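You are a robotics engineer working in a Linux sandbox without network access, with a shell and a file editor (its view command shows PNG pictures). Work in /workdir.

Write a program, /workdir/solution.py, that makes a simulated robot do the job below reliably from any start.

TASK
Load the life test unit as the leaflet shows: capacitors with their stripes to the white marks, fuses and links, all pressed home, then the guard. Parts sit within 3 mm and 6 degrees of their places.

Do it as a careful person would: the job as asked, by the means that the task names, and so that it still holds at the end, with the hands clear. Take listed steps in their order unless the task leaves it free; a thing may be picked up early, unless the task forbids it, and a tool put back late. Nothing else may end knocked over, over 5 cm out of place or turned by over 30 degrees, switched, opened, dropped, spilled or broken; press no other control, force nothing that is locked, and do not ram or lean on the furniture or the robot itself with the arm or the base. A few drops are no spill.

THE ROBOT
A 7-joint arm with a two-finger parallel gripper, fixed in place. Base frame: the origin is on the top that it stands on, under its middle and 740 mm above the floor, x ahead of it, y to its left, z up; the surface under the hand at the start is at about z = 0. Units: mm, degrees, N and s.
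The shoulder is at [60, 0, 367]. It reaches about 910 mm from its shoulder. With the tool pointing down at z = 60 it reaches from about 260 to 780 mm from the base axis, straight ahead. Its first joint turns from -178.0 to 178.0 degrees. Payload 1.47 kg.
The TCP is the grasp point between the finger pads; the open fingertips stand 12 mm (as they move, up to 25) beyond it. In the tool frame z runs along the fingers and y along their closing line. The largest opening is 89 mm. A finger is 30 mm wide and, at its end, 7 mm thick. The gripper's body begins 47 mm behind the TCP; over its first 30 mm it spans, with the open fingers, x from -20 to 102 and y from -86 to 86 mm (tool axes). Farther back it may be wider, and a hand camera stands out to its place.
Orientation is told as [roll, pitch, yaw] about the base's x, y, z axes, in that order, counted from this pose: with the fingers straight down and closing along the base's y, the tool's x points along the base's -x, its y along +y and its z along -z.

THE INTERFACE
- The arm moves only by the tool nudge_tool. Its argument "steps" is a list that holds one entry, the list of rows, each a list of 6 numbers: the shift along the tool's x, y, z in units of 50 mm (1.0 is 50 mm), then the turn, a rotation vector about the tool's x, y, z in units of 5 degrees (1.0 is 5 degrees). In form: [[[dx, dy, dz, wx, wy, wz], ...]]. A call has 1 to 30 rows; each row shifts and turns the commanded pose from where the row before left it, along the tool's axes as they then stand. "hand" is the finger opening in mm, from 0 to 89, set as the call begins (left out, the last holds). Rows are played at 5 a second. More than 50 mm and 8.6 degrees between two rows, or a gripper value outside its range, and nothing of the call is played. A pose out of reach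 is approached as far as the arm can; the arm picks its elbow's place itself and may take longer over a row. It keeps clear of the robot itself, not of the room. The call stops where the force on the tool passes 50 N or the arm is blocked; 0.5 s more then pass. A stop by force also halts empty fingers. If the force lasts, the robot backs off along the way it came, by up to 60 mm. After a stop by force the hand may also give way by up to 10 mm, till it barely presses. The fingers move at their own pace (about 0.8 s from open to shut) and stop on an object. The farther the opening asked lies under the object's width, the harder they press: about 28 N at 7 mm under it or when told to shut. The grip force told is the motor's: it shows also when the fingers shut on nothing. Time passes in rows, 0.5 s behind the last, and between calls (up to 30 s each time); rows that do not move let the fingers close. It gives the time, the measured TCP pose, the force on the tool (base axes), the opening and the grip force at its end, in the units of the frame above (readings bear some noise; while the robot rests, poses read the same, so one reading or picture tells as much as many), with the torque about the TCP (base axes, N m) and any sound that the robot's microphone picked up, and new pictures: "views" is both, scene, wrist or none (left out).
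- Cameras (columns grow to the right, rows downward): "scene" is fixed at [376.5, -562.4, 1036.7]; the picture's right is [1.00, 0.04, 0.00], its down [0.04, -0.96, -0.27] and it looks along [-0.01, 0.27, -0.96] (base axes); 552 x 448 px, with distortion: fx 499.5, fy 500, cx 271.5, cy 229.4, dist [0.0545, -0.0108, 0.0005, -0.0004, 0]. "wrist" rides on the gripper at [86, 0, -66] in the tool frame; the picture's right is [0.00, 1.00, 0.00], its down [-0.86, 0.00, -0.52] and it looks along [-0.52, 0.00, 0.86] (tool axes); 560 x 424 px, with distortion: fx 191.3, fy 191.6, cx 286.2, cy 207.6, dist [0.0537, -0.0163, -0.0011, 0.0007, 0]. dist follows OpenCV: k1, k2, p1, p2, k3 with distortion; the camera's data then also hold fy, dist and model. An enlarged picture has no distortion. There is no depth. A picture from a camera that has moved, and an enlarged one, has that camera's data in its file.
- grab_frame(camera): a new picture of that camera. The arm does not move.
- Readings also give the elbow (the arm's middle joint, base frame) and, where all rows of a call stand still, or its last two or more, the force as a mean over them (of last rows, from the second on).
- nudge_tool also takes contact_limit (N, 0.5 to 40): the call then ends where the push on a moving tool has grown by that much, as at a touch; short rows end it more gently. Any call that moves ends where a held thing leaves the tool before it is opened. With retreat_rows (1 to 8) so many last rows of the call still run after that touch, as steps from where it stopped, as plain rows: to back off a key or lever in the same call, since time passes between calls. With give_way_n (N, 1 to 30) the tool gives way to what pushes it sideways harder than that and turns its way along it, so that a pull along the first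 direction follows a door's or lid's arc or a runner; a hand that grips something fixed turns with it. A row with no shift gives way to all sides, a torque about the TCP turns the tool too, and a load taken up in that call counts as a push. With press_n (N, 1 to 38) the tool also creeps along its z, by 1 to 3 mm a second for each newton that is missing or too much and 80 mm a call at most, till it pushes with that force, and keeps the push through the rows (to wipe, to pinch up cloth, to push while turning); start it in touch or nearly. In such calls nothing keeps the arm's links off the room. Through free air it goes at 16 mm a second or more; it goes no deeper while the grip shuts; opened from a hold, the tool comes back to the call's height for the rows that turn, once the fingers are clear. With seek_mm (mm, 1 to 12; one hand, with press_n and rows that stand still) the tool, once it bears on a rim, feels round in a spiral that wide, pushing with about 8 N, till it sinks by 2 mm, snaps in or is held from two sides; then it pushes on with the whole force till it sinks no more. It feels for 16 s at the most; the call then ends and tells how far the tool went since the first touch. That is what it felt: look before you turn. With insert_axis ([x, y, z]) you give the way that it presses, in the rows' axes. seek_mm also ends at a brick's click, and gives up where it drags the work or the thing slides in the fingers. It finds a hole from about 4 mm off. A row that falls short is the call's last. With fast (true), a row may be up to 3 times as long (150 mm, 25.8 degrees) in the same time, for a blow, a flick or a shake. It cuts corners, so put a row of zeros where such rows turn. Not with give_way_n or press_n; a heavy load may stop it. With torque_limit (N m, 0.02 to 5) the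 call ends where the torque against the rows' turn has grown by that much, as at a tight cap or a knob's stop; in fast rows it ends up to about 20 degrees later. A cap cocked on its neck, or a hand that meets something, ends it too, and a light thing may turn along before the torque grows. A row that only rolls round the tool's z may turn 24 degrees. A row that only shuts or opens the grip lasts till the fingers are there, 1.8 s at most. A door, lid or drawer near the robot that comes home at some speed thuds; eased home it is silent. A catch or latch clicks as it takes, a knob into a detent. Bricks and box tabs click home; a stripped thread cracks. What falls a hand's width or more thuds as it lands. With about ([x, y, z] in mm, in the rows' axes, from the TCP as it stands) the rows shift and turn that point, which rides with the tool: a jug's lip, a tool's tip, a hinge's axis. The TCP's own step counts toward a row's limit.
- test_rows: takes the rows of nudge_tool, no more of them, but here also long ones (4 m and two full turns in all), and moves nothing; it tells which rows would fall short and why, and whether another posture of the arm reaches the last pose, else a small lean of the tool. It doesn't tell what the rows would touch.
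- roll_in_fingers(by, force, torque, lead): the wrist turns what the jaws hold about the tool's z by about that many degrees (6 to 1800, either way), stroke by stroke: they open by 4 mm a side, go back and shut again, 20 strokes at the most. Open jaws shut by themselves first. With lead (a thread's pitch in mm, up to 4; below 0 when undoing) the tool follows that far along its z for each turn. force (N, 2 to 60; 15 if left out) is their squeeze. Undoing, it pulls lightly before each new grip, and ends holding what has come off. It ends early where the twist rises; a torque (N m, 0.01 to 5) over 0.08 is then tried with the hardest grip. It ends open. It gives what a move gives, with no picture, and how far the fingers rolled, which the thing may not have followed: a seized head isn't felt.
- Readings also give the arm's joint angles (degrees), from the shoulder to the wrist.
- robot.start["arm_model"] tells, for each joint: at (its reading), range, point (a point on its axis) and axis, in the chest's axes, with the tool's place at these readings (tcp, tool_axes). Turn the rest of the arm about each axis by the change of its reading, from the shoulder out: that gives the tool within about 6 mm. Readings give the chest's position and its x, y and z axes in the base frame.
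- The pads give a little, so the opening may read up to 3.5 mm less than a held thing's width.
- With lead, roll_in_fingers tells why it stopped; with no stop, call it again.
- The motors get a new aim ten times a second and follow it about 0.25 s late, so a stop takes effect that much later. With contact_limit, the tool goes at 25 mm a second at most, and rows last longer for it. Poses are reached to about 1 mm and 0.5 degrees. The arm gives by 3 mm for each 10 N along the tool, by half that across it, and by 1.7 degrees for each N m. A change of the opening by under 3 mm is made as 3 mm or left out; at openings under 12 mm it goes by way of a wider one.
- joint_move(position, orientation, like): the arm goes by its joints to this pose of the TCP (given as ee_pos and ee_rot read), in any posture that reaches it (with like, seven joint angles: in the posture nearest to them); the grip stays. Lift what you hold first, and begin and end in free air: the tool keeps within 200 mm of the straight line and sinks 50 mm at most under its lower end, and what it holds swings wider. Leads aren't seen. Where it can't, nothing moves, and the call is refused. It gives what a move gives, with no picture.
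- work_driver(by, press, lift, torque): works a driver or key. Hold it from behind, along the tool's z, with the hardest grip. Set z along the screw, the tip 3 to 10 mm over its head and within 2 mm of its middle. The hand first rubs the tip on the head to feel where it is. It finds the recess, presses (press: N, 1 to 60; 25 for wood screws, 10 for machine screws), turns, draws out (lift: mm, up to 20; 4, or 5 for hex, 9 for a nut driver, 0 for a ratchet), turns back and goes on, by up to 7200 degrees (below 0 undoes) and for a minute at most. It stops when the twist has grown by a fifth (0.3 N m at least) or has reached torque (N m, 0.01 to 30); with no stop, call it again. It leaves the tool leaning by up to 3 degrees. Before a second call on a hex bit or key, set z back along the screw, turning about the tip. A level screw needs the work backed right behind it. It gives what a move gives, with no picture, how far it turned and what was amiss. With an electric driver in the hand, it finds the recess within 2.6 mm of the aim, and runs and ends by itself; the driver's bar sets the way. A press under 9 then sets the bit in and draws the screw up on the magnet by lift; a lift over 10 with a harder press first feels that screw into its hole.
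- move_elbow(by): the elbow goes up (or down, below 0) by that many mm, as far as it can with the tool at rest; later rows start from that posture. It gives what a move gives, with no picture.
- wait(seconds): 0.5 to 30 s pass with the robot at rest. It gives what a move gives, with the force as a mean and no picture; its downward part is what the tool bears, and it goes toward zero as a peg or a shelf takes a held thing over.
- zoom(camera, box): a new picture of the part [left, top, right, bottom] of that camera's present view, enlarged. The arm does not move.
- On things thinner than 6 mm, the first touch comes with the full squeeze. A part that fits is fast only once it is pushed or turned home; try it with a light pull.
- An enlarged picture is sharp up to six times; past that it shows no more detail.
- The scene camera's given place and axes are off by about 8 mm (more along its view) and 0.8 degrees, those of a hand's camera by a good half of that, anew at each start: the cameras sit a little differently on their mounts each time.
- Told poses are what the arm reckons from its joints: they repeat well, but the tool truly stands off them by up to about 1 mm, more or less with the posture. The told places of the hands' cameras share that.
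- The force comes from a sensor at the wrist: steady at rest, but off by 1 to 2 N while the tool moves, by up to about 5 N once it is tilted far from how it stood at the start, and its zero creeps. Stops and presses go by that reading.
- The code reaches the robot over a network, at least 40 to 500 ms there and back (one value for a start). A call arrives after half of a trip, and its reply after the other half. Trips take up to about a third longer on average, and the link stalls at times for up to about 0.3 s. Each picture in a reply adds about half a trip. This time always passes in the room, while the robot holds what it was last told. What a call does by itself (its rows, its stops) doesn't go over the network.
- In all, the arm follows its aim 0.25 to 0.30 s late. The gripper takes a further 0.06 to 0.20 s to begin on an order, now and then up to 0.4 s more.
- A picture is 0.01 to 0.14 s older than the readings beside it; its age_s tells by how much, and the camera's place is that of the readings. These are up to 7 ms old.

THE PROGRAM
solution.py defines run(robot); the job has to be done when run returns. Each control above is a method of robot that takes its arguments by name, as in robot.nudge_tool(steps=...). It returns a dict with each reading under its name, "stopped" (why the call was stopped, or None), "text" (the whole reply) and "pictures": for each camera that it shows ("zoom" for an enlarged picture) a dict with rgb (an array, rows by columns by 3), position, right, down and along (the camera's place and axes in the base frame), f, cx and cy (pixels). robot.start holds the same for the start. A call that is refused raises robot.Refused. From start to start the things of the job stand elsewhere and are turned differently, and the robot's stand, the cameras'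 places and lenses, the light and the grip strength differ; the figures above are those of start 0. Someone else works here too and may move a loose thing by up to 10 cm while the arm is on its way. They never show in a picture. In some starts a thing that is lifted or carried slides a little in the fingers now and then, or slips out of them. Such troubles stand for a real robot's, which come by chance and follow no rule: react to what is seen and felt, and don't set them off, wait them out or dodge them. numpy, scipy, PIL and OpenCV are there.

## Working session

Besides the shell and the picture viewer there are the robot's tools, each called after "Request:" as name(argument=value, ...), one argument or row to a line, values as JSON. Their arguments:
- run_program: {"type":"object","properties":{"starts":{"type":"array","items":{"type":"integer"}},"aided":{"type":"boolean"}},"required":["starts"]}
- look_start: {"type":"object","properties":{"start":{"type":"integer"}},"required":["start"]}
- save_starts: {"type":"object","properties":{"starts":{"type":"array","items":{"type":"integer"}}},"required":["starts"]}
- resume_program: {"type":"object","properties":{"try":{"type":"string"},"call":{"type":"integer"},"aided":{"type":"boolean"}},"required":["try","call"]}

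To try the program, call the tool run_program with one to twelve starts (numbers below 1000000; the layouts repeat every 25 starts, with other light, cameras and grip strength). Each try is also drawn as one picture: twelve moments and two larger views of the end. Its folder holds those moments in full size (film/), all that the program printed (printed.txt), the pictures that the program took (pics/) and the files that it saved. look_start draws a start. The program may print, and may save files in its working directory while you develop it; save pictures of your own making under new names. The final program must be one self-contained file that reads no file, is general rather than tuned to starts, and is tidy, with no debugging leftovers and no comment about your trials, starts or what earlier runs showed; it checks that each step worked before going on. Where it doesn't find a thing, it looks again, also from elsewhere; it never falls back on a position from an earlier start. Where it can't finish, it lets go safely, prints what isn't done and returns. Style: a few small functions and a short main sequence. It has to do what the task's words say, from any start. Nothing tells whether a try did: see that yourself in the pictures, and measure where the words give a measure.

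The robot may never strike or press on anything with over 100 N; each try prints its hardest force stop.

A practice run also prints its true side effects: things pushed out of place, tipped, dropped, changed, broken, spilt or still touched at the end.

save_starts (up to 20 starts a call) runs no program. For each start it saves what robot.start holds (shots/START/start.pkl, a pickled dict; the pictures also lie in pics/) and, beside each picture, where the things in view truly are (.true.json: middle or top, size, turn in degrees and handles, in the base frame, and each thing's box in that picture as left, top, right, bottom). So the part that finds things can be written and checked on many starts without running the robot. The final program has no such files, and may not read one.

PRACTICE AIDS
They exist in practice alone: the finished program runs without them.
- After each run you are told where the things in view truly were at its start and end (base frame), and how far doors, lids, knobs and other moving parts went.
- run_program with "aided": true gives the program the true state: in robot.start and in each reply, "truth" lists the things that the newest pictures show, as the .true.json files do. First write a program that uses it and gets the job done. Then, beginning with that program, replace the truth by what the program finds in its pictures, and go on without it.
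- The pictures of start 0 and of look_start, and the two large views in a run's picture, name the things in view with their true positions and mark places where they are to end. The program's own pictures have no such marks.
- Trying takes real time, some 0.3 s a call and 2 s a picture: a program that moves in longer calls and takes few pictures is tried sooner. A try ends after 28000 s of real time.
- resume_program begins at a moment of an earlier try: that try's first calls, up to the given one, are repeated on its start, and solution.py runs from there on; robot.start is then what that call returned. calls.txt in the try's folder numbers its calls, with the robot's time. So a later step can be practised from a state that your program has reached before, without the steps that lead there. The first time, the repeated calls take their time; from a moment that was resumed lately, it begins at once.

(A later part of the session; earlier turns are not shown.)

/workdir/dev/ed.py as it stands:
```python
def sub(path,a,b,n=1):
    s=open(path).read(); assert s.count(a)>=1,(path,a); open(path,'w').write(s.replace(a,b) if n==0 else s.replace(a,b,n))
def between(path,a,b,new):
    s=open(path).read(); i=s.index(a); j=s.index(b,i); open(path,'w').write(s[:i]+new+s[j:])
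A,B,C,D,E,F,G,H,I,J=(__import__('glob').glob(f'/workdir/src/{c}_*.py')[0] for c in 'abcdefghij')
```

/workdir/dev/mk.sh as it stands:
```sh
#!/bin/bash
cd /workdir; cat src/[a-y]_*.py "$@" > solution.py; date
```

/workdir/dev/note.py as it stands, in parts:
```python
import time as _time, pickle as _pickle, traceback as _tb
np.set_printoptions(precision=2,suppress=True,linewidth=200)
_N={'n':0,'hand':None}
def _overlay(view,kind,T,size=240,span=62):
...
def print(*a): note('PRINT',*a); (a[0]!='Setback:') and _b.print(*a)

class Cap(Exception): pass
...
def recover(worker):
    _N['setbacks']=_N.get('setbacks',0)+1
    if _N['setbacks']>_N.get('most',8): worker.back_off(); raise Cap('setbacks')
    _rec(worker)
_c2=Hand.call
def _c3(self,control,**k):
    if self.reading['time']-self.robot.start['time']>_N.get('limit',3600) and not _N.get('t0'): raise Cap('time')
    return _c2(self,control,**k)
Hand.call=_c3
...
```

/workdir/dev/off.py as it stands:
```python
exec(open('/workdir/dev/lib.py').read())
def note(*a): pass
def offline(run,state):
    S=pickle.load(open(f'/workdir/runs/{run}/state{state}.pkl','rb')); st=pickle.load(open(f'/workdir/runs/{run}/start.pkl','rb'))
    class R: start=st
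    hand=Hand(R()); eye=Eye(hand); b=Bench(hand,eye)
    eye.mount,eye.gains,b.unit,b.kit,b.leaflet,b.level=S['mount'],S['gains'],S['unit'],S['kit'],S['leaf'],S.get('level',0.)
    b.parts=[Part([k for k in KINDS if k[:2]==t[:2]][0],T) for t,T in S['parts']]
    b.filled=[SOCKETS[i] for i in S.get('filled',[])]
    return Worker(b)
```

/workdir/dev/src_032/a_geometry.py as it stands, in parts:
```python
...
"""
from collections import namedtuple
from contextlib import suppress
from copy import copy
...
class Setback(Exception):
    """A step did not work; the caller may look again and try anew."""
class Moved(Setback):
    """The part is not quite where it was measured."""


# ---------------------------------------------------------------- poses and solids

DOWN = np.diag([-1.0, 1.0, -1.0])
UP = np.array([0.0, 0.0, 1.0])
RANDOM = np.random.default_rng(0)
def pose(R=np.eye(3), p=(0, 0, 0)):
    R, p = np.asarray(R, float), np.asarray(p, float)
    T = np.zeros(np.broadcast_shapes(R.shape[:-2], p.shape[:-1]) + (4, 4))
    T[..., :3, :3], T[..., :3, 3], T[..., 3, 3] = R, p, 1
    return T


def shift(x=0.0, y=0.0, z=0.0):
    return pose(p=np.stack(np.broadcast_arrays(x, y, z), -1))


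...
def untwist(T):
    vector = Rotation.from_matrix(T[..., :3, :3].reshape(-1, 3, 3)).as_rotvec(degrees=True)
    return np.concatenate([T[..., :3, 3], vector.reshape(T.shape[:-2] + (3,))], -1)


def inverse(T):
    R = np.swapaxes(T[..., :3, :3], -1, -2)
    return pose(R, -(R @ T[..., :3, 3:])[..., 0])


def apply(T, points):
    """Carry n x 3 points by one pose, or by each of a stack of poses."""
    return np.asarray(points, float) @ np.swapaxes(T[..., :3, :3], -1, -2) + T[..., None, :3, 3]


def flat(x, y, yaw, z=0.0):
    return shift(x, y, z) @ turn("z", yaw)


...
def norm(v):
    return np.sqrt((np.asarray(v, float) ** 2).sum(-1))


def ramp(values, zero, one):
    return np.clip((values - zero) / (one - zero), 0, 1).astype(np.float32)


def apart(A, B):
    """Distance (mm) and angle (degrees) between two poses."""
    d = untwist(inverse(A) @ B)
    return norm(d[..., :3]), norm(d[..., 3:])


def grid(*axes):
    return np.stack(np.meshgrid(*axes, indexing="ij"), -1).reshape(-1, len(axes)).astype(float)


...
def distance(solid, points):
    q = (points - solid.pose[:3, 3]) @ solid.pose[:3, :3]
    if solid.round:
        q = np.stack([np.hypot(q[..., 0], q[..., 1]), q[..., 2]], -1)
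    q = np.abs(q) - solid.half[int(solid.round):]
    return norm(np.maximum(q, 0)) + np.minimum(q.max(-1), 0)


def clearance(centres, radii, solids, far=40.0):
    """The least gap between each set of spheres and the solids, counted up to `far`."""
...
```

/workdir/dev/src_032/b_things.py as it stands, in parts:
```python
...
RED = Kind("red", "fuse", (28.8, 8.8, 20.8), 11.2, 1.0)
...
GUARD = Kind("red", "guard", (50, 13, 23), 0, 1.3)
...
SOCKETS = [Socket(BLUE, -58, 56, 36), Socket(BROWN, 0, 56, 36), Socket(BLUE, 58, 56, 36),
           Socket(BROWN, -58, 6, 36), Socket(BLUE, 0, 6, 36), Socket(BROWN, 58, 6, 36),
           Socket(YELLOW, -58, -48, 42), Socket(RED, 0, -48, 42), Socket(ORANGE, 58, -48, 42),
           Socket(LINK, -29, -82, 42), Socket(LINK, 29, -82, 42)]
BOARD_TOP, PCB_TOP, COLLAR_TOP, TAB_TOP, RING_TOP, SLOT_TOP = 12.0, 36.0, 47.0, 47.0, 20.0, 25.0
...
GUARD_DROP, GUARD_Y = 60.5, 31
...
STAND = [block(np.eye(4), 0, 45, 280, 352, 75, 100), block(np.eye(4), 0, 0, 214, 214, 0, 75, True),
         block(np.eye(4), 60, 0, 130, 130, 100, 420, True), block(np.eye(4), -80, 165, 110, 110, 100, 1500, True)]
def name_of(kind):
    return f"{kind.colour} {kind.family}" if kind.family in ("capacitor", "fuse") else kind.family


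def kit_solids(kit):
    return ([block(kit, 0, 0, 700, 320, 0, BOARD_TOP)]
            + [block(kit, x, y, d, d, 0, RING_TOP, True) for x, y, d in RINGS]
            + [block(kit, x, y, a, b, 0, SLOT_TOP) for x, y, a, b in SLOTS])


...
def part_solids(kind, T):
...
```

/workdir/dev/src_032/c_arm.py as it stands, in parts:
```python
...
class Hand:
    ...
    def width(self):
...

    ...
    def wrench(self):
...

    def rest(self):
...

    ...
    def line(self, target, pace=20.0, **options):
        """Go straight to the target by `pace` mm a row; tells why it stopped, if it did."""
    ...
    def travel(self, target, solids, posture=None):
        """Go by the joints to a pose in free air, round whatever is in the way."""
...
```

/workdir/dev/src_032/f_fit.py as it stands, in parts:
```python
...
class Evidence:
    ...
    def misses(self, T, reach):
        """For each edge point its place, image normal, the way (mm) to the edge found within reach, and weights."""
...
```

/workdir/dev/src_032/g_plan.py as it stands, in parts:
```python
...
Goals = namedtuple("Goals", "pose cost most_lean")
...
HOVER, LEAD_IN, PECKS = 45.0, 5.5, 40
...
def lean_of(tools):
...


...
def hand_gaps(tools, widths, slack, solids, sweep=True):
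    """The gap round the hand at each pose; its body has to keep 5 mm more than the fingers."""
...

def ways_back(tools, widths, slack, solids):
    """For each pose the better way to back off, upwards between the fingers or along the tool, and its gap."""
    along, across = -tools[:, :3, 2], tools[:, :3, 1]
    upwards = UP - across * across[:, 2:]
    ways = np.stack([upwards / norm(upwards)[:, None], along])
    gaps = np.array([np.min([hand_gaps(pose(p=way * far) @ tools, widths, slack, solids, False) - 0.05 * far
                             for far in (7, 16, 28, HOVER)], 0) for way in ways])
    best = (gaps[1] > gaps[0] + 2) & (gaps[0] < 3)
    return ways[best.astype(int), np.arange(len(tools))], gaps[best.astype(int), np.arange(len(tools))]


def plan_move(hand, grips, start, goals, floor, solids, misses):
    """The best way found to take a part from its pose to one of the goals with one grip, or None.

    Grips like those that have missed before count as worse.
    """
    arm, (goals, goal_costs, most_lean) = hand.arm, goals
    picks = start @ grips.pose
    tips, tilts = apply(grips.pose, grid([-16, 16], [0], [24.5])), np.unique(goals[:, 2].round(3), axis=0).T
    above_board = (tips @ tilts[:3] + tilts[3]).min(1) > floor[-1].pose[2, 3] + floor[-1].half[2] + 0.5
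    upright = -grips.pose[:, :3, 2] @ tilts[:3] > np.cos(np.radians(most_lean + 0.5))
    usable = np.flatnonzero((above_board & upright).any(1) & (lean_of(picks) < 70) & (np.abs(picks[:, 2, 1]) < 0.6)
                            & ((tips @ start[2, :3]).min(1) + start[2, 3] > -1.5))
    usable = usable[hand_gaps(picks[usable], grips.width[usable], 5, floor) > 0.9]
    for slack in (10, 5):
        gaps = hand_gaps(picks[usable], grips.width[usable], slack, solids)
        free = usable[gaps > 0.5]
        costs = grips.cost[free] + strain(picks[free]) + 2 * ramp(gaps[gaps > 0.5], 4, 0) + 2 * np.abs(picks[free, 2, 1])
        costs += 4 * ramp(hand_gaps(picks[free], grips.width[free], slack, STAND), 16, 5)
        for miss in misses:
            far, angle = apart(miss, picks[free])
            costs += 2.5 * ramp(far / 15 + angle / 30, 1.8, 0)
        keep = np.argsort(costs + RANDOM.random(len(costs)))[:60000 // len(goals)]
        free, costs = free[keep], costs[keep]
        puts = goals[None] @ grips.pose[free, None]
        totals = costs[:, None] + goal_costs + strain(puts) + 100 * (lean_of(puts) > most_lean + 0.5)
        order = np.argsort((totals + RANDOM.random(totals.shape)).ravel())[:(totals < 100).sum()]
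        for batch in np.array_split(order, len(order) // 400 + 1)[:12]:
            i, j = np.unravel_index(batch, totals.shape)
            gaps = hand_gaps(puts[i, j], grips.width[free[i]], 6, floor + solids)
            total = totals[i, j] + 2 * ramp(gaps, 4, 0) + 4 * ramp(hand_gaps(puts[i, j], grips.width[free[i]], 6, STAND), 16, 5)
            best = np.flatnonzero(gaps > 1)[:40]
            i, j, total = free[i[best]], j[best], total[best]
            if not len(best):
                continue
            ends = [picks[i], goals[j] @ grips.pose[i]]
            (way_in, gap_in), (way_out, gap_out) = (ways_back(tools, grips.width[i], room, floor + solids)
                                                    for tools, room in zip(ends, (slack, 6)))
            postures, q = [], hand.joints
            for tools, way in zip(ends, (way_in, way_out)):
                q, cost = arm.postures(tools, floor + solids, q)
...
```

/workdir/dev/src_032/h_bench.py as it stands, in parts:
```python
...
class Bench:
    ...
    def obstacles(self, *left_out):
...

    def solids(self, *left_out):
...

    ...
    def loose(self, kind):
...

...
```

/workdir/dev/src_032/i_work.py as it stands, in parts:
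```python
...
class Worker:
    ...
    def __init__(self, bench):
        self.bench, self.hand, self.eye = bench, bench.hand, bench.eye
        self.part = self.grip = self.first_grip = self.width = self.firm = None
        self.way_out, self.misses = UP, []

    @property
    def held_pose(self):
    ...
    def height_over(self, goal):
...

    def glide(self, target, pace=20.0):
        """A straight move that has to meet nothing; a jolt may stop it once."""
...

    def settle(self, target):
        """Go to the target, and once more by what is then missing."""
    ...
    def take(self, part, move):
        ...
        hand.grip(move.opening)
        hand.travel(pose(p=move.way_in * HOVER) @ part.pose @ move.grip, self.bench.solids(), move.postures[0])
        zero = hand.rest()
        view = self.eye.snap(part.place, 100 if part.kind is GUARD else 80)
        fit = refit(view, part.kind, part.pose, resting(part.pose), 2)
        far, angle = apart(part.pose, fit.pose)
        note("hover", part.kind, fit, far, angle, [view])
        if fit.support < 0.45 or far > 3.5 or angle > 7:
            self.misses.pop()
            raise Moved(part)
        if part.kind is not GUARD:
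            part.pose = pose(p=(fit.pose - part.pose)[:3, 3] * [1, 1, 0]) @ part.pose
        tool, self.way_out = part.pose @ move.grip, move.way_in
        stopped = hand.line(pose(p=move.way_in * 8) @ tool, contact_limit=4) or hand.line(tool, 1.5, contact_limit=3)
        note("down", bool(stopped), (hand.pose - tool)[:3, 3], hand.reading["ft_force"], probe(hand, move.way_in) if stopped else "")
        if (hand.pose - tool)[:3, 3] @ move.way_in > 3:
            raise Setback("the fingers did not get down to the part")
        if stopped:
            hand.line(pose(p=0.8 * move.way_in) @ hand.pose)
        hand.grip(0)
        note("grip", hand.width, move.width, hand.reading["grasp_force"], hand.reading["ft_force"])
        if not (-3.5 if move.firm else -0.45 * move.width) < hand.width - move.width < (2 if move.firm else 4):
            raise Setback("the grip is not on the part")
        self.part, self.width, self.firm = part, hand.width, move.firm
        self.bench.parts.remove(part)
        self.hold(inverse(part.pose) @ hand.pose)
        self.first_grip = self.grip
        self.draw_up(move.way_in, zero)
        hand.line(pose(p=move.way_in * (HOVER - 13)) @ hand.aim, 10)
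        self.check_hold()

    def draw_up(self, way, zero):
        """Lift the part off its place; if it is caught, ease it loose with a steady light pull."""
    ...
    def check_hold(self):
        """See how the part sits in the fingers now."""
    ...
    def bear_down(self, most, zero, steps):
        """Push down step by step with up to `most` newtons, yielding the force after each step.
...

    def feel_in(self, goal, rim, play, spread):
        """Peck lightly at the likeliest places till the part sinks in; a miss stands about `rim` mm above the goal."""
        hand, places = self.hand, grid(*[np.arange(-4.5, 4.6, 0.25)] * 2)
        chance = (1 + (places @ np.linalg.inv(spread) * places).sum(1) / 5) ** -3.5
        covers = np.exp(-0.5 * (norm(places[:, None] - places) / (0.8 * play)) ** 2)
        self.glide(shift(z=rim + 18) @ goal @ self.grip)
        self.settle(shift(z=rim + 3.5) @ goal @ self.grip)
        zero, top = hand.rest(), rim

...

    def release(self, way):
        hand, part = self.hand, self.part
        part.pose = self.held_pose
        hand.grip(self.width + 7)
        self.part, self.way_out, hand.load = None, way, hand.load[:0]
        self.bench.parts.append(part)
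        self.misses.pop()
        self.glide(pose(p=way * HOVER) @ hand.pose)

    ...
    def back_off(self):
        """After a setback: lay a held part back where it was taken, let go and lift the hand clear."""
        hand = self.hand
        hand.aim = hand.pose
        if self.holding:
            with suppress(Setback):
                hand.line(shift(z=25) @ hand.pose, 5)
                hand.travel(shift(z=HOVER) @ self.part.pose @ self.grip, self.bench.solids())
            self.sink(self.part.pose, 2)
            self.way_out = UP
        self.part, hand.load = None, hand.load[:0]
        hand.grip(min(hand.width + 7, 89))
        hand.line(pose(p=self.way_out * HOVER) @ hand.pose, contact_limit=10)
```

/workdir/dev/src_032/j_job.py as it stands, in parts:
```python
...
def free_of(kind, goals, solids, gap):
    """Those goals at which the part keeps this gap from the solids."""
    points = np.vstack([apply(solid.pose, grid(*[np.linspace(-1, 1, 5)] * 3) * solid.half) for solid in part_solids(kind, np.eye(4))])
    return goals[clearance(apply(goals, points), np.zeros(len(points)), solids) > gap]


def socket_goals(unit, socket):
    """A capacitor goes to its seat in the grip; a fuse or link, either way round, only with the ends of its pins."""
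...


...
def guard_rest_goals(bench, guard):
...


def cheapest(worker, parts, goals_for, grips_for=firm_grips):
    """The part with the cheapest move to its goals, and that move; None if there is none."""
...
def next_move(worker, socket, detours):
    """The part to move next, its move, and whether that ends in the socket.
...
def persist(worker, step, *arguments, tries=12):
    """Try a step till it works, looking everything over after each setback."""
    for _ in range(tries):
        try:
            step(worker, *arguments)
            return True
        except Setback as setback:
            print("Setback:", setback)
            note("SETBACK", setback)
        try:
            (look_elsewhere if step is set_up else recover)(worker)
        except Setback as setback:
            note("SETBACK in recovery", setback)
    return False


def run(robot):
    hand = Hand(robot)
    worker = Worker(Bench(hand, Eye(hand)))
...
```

```bash
cd /workdir; export OMP_NUM_THREADS=1 OPENBLAS_NUM_THREADS=1; python - <<'E'
exec(open('dev/ed.py').read())
# --- pecks
between(I,'    def feel_in(self','    def release(self','''    def peck(self, aim, rim):
        """Lower the part till it touches. The force reading wavers on the move, so a light stop is tried again."""
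        for force, above in ((1.5, -np.inf), (3.5, rim - 3), (3.5, rim + 1.5)):
            if self.height_over(aim) > above:
                self.hand.line(shift(z=rim - 7) @ aim @ self.grip, 0.6, contact_limit=force)
                note("peck", force, (self.held_pose - self.goal)[:3, 3], bool(self.hand.reading["stopped"]), self.hand.wrench.round(2))
        return self.height_over(aim)

    def feel_in(self, goal, rim, play, spread):
        """Peck at the likeliest places till the part sinks in; a miss stands about `rim` mm above the goal."""
        hand, places = self.hand, grid(*[np.arange(-4.5, 4.6, 0.25)] * 2)
        chance = (1 + (places @ np.linalg.inv(spread) * places).sum(1) / 5) ** -3.5
        covers = np.exp(-0.5 * (norm(places[:, None] - places) / (0.8 * play)) ** 2)
        self.glide(shift(z=rim + 18) @ goal @ self.grip)
        self.settle(shift(z=rim + 3.5) @ goal @ self.grip)
        zero, touches = hand.rest(), [rim, rim]
        note(setattr(self, "goal", goal))
        for count in range(PECKS):
            aim = shift(*places[(covers @ chance).argmax()]) @ goal
            if count:
                hand.line(shift(z=max(2, rim + 2.5 - self.height_over(goal))) @ hand.aim, 3)
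                if count % 8 == 0:
                    self.check_hold()
                hand.aim, tool = hand.pose, aim @ self.grip
                hand.line(pose(tool[:3, :3], np.r_[tool[:2, 3], hand.pose[2, 3]]))
            height, top = self.peck(aim, rim), np.median(touches)
            at = (self.held_pose - goal)[:2, 3]
            if rim - 3 < height < top - 0.6:
                for step, _ in enumerate(self.bear_down(7, zero, 9)):
                    note("  ease", untwist(inverse(goal) @ hand.aim @ inverse(self.grip)).round(1), untwist(inverse(goal) @ self.held_pose).round(1), (hand.wrench - zero).round(2))
                    if self.height_over(goal) < rim - 3 or (step > 2 and self.height_over(goal) > top - 1):
                        break
            if self.height_over(goal) < rim - 3:
                return
            if height > rim + 3 or not self.holding:
                break
            touches.append(height)
            chance *= 1 - 0.9 * np.exp(-0.5 * (norm(places - at) / play) ** 4)
        raise Setback(f"the {name_of(self.part.kind)} does not go in")

    def sink(self, goal, force):
        """Lower the held part till it bears, a little past the goal at most; tells how high it stays."""
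        for _ in range(3):
            self.hand.line(shift(z=-self.height_over(goal) - 3) @ self.hand.pose, 0.8, contact_limit=force)
            note("sink", (self.held_pose - goal)[:3, 3], bool(self.hand.reading["stopped"]), self.hand.reading["ft_force"])
            if self.height_over(goal) < 4:
                break
        return self.height_over(goal)

''')
sub(I,'''        self.misses.pop()
        self.glide(pose(p=way * HOVER) @ hand.pose)''','''        self.glide(pose(p=way * HOVER) @ hand.pose)''')
sub(I,'''        stopped = hand.line(pose(p=move.way_in * 8) @ tool, contact_limit=4) or hand.line(tool, 1.5, contact_limit=3)
''','''        hand.line(pose(p=move.way_in * 8) @ tool, contact_limit=4)
        stopped = hand.line(tool, 1.5, contact_limit=3) and hand.line(tool, 1.5, contact_limit=3)
''')
sub(I,'''        self.part, self.width, self.firm = part, hand.width, move.firm
''','''        self.part, self.width, self.firm, self.put = part, hand.width, move.firm, move.goal @ move.grip
''')
sub(I,'self.width = self.firm = None','self.width = self.firm = self.put = None')
sub(I,'''        hand.line(pose(p=move.way_in * (HOVER - 13)) @ hand.aim, 10)
        self.check_hold()
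''','''        hand.line(pose(p=move.way_in * (HOVER - 13)) @ hand.aim, 10)
        self.check_hold()
        self.misses.pop()
''')
sub(I,'''        if self.holding:
            with suppress(Setback):
                hand.line(shift(z=25) @ hand.pose, 5)
                hand.travel(shift(z=HOVER) @ self.part.pose @ self.grip, self.bench.solids())
            self.sink(self.part.pose, 2)
            self.way_out = UP
''','''        if self.holding:
            self.misses.append(self.put)
            self.way_out = UP
            with suppress(Setback):
                hand.line(shift(z=25) @ hand.pose, 5)
                hand.travel(shift(z=HOVER) @ self.part.pose @ self.grip, self.bench.solids())
        if self.holding:
            self.sink(self.part.pose, 2)
''')
# --- planner: misses count for both ends
sub(G,'''        costs += 4 * ramp(hand_gaps(picks[free], grips.width[free], slack, STAND), 16, 5)
        for miss in misses:
            far, angle = apart(miss, picks[free])
            costs += 2.5 * ramp(far / 15 + angle / 30, 1.8, 0)
''','''        costs += doubts(picks[free], grips.width[free], slack, misses)
''')
sub(G,'''total = totals[i, j] + 2 * ramp(gaps, 4, 0) + 4 * ramp(hand_gaps(puts[i, j], grips.width[free[i]], 6, STAND), 16, 5)
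            best = np.flatnonzero(gaps > 1)[:40]
''','''total = totals[i, j] + 2 * ramp(gaps, 4, 0) + doubts(puts[i, j], grips.width[free[i]], 6, misses)
            best = np.flatnonzero(gaps > 1)
            best = best[np.argsort(total[best] + RANDOM.random(len(best)))[:40]]
''')
sub(G,'''def ways_back(''','''def doubts(tools, widths, slack, misses):
    """A cost for tool poses close to the robot's own stand, or like those that have missed before."""
    cost = 4 * ramp(hand_gaps(tools, widths, slack, STAND), 16, 5)
    for miss in misses:
        far, angle = apart(miss, tools)
        cost += 2.5 * ramp(far / 15 + angle / 30, 1.8, 0)
    return cost


def ways_back(''')
sub(G,'''or None.

    Grips like those that have missed before count as worse.
    """''','''or None."""''')
sub(J,'''    """Those goals at which the part keeps this gap from the solids."""
    points = np.vstack([apply(solid.pose, grid(*[np.linspace(-1, 1, 5)] * 3) * solid.half) for solid in part_solids(kind, np.eye(4))])
    return goals[clearance(apply(goals, points), np.zeros(len(points)), solids) > gap]
''','''    """Those goals at and over which the part keeps this gap from the solids."""
    points = np.vstack([apply(solid.pose, grid(*(np.linspace(-h, h, max(5, int(h / 9))) for h in solid.half)))
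                        for solid in part_solids(kind, np.eye(4))])
    for rise in (0, HOVER):
        goals = goals[clearance(apply(shift(z=rise) @ goals, points), np.zeros(len(points)), solids) > gap]
    return goals
''')
sub(J,'''    for _ in range(tries):
        try:
            step(worker, *arguments)
            return True
        except Setback as setback:
            print("Setback:", setback)
            note("SETBACK", setback)
        try:
            (look_elsewhere if step is set_up else recover)(worker)
        except Setback as setback:
            note("SETBACK in recovery", setback)
    return False
''','''    for _ in range(tries):
        try:
            step(worker, *arguments)
            return True
        except TROUBLES as trouble:
            print("Setback:", trouble)
            note("SETBACK", trouble, "" if isinstance(trouble, Setback) else _tb.format_exc())
        try:
            (look_elsewhere if step is set_up else recover)(worker)
        except TROUBLES as trouble:
            print("Setback:", trouble)
            note("SETBACK in recovery", trouble, "" if isinstance(trouble, Setback) else _tb.format_exc())
        if time.monotonic() > worker.deadline:
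            break
    return False
''')
sub(I,'''        self.way_out, self.misses = UP, []
''','''        self.way_out, self.misses = UP, []
        self.deadline = time.monotonic() + PATIENCE
''')
sub(A,'''from collections import namedtuple
''','''import time
from collections import namedtuple
''')
sub(A,'''    """The part is not quite where it was measured."""
''','''    """The part is not quite where it was measured."""


TROUBLES = (Setback, ArithmeticError, LookupError, ValueError)  # a blank or odd picture can upset the fits, too
PATIENCE = 4 * 3600  # seconds after which a step that has failed is not tried again
''')
E
grep -n "clearance\|reshape" src/a_geometry.py | head; cd dev; python - <<'E'
exec(open('off.py').read())
print(clearance(np.zeros((0,5,3)),np.zeros(5),STAND).shape, apart(np.eye(4),np.zeros((0,4,4))))
w=offline('032_start20','7'); b=w.bench
t=time.time(); p,m,last=next_move(w,SOCKETS[7],0); print(name_of(p.kind),m.cost,untwist(m.goal),last,time.time()-t)
p.pose=m.goal
for k in (1,2,3):
    t=time.time(); p,m,last=next_move(w,SOCKETS[7],k); print(name_of(p.kind),m.cost,m.firm,m.width,m.opening,lean_of(p.pose@m.grip),untwist(m.goal),last,time.time()-t); p.pose=m.goal
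    if last: break
E
```

```text
50:    return Rotation.from_rotvec(vector.reshape(-1, 3)).as_matrix().reshape(vector.shape + (3,))
63:    vector = Rotation.from_matrix(T[..., :3, :3].reshape(-1, 3, 3)).as_rotvec(degrees=True)
64:    return np.concatenate([T[..., :3, 3], vector.reshape(T.shape[:-2] + (3,))], -1)
100:    return np.stack(np.meshgrid(*axes, indexing="ij"), -1).reshape(-1, len(axes)).astype(float)
124:def clearance(centres, radii, solids, far=40.0):
126:    sets = centres.reshape((-1,) + centres.shape[-2:])
133:    return gap.reshape(centres.shape[:-2])
(0,) (array([], dtype=float64), array([], dtype=float64))
orange fuse 7.278880566953426 [ 516.41 -196.76   16.47   41.74 -100.86 -100.86] False 11.025492191314697Traceback (most recent call last):
  File "<stdin>", line 7, in <module>
  File "/workdir/src/j_job.py", line 130, in next_move
    raise Setback(f"there is no way to take the {name_of(parts[0].kind)}")
Setback: there is no way to take the red fuse
```

```bash
cd /workdir/dev; export OMP_NUM_THREADS=1 OPENBLAS_NUM_THREADS=1; python - <<'E'
exec(open('off.py').read())
w=offline('032_start20','7'); b=w.bench
for p in b.parts: print(name_of(p.kind),(inverse(b.kit)@p.pose)[:3,3].round(1),(inverse(b.kit)@p.pose)[:3,2].round(2))
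g=b.loose(GUARD)[0]; red=b.loose(RED)[0]
G=guard_rest_goals(b,g); print(len(G.pose), [(inverse(b.kit)@T)[:2,3].round() for T in G.pose][:30])
def show(c): print(None if not c else (name_of(c[0].kind),round(c[1].cost,1),c[1].firm,c[1].width,c[1].opening,round(lean_of(c[0].pose@c[1].grip))))
show(cheapest(w,[g],guard_rest_goals))
for label,parts in (('all',b.parts),('no guard',[p for p in b.parts if p is not g]),('alone',[red])):
    keep=b.parts; b.parts=parts; print(label)
    show(cheapest(w,[red],lambda *_:socket_goals(b.unit,SOCKETS[7]))); show(cheapest(w,[red],lying_goals)); show(cheapest(w,[red],shifted_goals,pinches)); b.parts=keep
E
ls ../runs/032_start20/film; grep -n "measure red" ../runs/032_start20/log.txt | cut -c1-100
```

```text
guard [243.5  84.1  72.5] [0. 0. 1.]
red fuse [304.8   3.5  16.3] [ 0.36 -0.93 -0.02]
orange fuse [278.4 -60.4  15.9] [-0.59 -0.8  -0.02]
link [76.9 94.2 17. ] [ 0.54 -0.84  0.01]
link [ 121.4 -176.     9.3] [ 0.13 -0.92 -0.36]
0 []
None
all
None
None
None
no guard
None
None
('red fuse', np.float64(12.4), False, np.float32(31.0), np.float32(36.0), 45)
alone
None
None
('red fuse', np.float64(14.2), False, np.float32(31.0), np.float32(41.0), 45)
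00_0s.png
01_49s.png
02_100s.png
03_185s.png
04_284s.png
05_438s.png
06_643s.png
07_796s.png
08_983s.png
09_1294s.png
10_1593s.png
11_1886s.png
11:t155 c100 cpu36 [010] measure red fuse at [ 631.7 -491.2   16.4] z[-0.4  -0.92 -0.02] sup [0.91 1
```

```bash
cd /workdir; export OMP_NUM_THREADS=1 OPENBLAS_NUM_THREADS=1; python - <<'E'
exec(open('dev/ed.py').read())
between(J,'def guard_rest_goals','def cheapest','''def guard_rest_goals(bench, guard):
    """Elsewhere on the board; being hollow, the guard may stand over empty holders."""
    board, *holders = kit_solids(bench.kit)
    x, y, yaw = grid(np.arange(-280, 281, 20), np.arange(-105, 106, 15), np.arange(0, 360, 90)).T
    places = bench.kit @ flat(x, y, yaw, BOARD_TOP + GUARD_DROP)
    length, width, _ = part_solids(GUARD, np.eye(4))[1].half
    rim = np.vstack([grid(np.linspace(-length, length, 25), [-width, width], [-GUARD_DROP]),
                     grid([-length, length], np.linspace(-width, width, 15), [-GUARD_DROP])])
    rims, far = apply(places, rim), norm(places[:, :3, 3] - guard.place)
    good = (far > 90) & (distance(board, rims).max(1) < 5) & (clearance(rims, np.zeros(len(rim)), holders) > 8)
    places = free_of(GUARD, places[good], bench.obstacles(guard)[len(holders):], 10)
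    return Goals(places, norm(places[:, :3, 3] - guard.place) / 200, 25)


''')
E
cd dev; python - <<'E'
exec(open('off.py').read())
w=offline('032_start20','7'); b=w.bench
g=b.loose(GUARD)[0]; red=b.loose(RED)[0]
G=guard_rest_goals(b,g); print(len(G.pose), {tuple((inverse(b.kit)@T)[:2,3].round()) for T in G.pose})
for k in range(6):
    t=time.time(); p,m,last=next_move(w,SOCKETS[7],k); print(name_of(p.kind),round(m.cost,1),m.firm,m.width,m.opening,round(lean_of(p.pose@m.grip)),untwist(m.goal),last,round(time.time()-t)); p.pose=m.goal
    if last: break
E
```

```text
6 {(np.float64(-240.0), np.float64(60.0)), (np.float64(-240.0), np.float64(90.0)), (np.float64(-240.0), np.float64(75.0))}
guard 5.5 True 13 23 23 [307.9  -44.6   72.57   0.     0.   -45.03] False 14
red fuse 14.0 False 31.0 36.0 45 [ 223.64 -234.76   16.82   86.15  -34.86  -35.74] False 28
red fuse 6.6 True 28.8 38.8 46 [ 358.67 -333.99   57.96   -0.04   -0.32  134.83] True 1
```

```bash
cd /workdir; cat dev/res.py; cat dev/e14.py; grep -n "=====" runs/032_start{19,20}/log.txt | cut -c1-90 | tail -12; grep -c refused runs/032_start20/log.txt; awk '/===== 7/{exit} /refused/{n++} END{print n}' runs/032_start20/log.txt; sed -n '700,712p' runs/032_start20/calls.txt | tr '\n' ';'
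```

```text
def restore(robot,d,s):
    S=_pickle.load(open(d,'rb')); st=_pickle.load(open(f'/workdir/shots/{s}/start.pkl','rb')); now=robot.start
    class R:
        start=st
        def __getattr__(self,n): return getattr(robot,n)
    hand=Hand(R()); eye=Eye(hand); b=Bench(hand,eye); hand.rest(); hand.aim=hand.pose
    eye.mount,eye.gains,b.unit,b.kit,b.leaflet=S['mount'],S['gains'],S['unit'],S['kit'],S['leaf']
    b.parts=[Part([k for k in KINDS if k[:2]==t[:2]][0],T) for t,T in S['parts']]
    b.filled=[SOCKETS[i] for i in S.get('filled',[])]
    return hand,eye,b
def truth(hand,name,near):
    T=[t for t in hand.call('grab_frame',camera='scene')['truth'] if name in t['name']]
    T=min(T,key=lambda t:norm(np.array(t['centre'])-near)) if T else None
    note('TRUTH',T and {k:T[k] for k in('centre','yaw','tilt','foot_top_z')})
def shot(eye,P,span,tag): note(tag,[eye.snap(P,span)])
def steps_down(hand,n,d,limit=36,way=-UP):
    for i in range(n):
        r=hand.call('nudge_tool',steps=[[list(way@hand.pose[:3,:3]*d/50)+[0,0,0]]+[[0]*6]*2])
        note('  step',hand.pose[:3,3].round(2),np.round(r['ft_force'],1),r['width'],r['stopped'],r.get('sound',''), 'click' in r['text'])
        if abs(r['ft_force'][2])>limit or r['stopped']: break
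def restore2(robot,d,state):
    S=_pickle.load(open(f'/workdir/runs/{d}/state{state}.pkl','rb')); st=_pickle.load(open(f'/workdir/runs/{d}/start.pkl','rb'))
    class R:
        start=st
        def __getattr__(self,n): return getattr(robot,n)
    hand=Hand(R()); eye=Eye(hand); b=Bench(hand,eye); _N['t0']=1; _N['saved']=1; hand.rest(); hand.aim=hand.pose
    eye.mount,eye.gains,b.unit,b.kit,b.leaflet,b.level=S['mount'],S['gains'],S['unit'],S['kit'],S['leaf'],S.get('level',0.)
    b.parts=[Part([k for k in KINDS if k[:2]==t[:2]][0],T) for t,T in S['parts']]
    b.filled=[SOCKETS[i] for i in S.get('filled',[])]
    return hand,eye,b
def _run(robot):
    hand,eye,b=restore2(robot,'030_start15','0'); w=Worker(b)
    hand.line(shift(z=max(0, 380 - hand.pose[2, 3])) @ hand.pose, 40)
    part=min(b.loose(BLUE),key=lambda p:norm(p.place[:2]))
    for i in range(9):
        c=cheapest(w,[part],lying_goals) if i<7 else cheapest(w,[part],shifted_goals,pinches)
        if not c: break
        move=c[1]; T=part.pose@move.grip; w.misses+= [T,T,T@turn('z',180)]
        try:
            hand.grip(move.opening); hand.travel(pose(p=move.way_in*HOVER)@T,b.solids(),move.postures[0])
        except Setback as s: note('no',s); continue
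        way=untwist(inverse(hand.aim)@T)[:3]
        r=robot.test_rows(steps=[[list(way/50/15)+[0,0,0]]*15])
        g=[gap_of(sp,T,[so])[()].round(1) for sp in (finger_spheres(move.opening),PALM) for so in STAND[:2]]
        note(i,T[:3,3].round(),T[:3,2],T[:3,0],np.array(g),hand.joints.round(),'\n    ',r['text'][:330].replace('\n',' | '),[k for k in r if k!='text'] if i==0 else '')
    for q in ([-71,22,45,166,144,23,2],[-10,10,0,163,0,50,0],[-10,10,0,166,0,50,0]):
        q=np.array(q,float); T=hand.arm.forward(q[None])[0]; T=shift(z=max(0,130-T[2,3]))@T
        r=robot.test_rows(steps=[[list(untwist(inverse(hand.aim)@T)/[50,50,50,5,5,5])]]); note(T[:3,3],r['text'][:400].replace('\n',' | '))
runs/032_start19/log.txt:291:t1266 c770 cpu157  ===== 6 call 770
runs/032_start19/log.txt:336:t1386 c850 cpu159  ===== 7 call 850
runs/032_start19/log.txt:542:t1811 c1149 cpu174  ===== 8 call 1149
runs/032_start20/log.txt:1:t0 c0 cpu1  ===== set_up call 0
runs/032_start20/log.txt:16:t180 c118 cpu43  ===== 0 call 118
runs/032_start20/log.txt:50:t304 c197 cpu55  ===== 1 call 197
runs/032_start20/log.txt:91:t448 c293 cpu66  ===== 2 call 293
runs/032_start20/log.txt:126:t572 c370 cpu79  ===== 3 call 370
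runs/032_start20/log.txt:172:t740 c479 cpu95  ===== 4 call 479
runs/032_start20/log.txt:205:t857 c555 cpu106  ===== 5 call 555
runs/032_start20/log.txt:247:t1044 c665 cpu132  ===== 6 call 665
runs/032_start20/log.txt:273:t1115 c714 cpu134  ===== 7 call 714
9
9
700 1109.9 s nudge_tool;701 1111.2 s nudge_tool;702 1112.4 s nudge_tool;703 1113.9 s nudge_tool;704 1115.0 s wait;705 1115.2 s zoom;706 1125.5 s nudge_tool;707 1127.9 s joint_move;708 1129.0 s wait;709 1129.2 s zoom;710 1131.5 s nudge_tool;711 1133.3 s nudge_tool;712 1134.6 s nudge_tool;
```

```bash
cd /workdir; python - <<'E'
exec(open('dev/ed.py').read())
sub('dev/note.py',"    return _c2(self,control,**k)","    if _time.time()-_T0>5700: raise Cap('wall')\n    return _c2(self,control,**k)")
sub('dev/note.py',"if _N['setbacks']>_N.get('most',8)","if _N['setbacks']>_N.get('most',10)")
E
rm -rf dev/src_033; cp -r src dev/src_033; dev/mk.sh dev/note.py; python -c "
import runpy; m=runpy.run_path('solution.py'); print('ok', m['TROUBLES'])"; python -m pyflakes solution.py 2>&1 | head
```

```text
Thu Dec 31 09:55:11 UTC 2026
ok (<class '<run_path>.Setback'>, <class 'ArithmeticError'>, <class 'LookupError'>, <class 'ValueError'>)
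python3.13: No module named pyflakes
```

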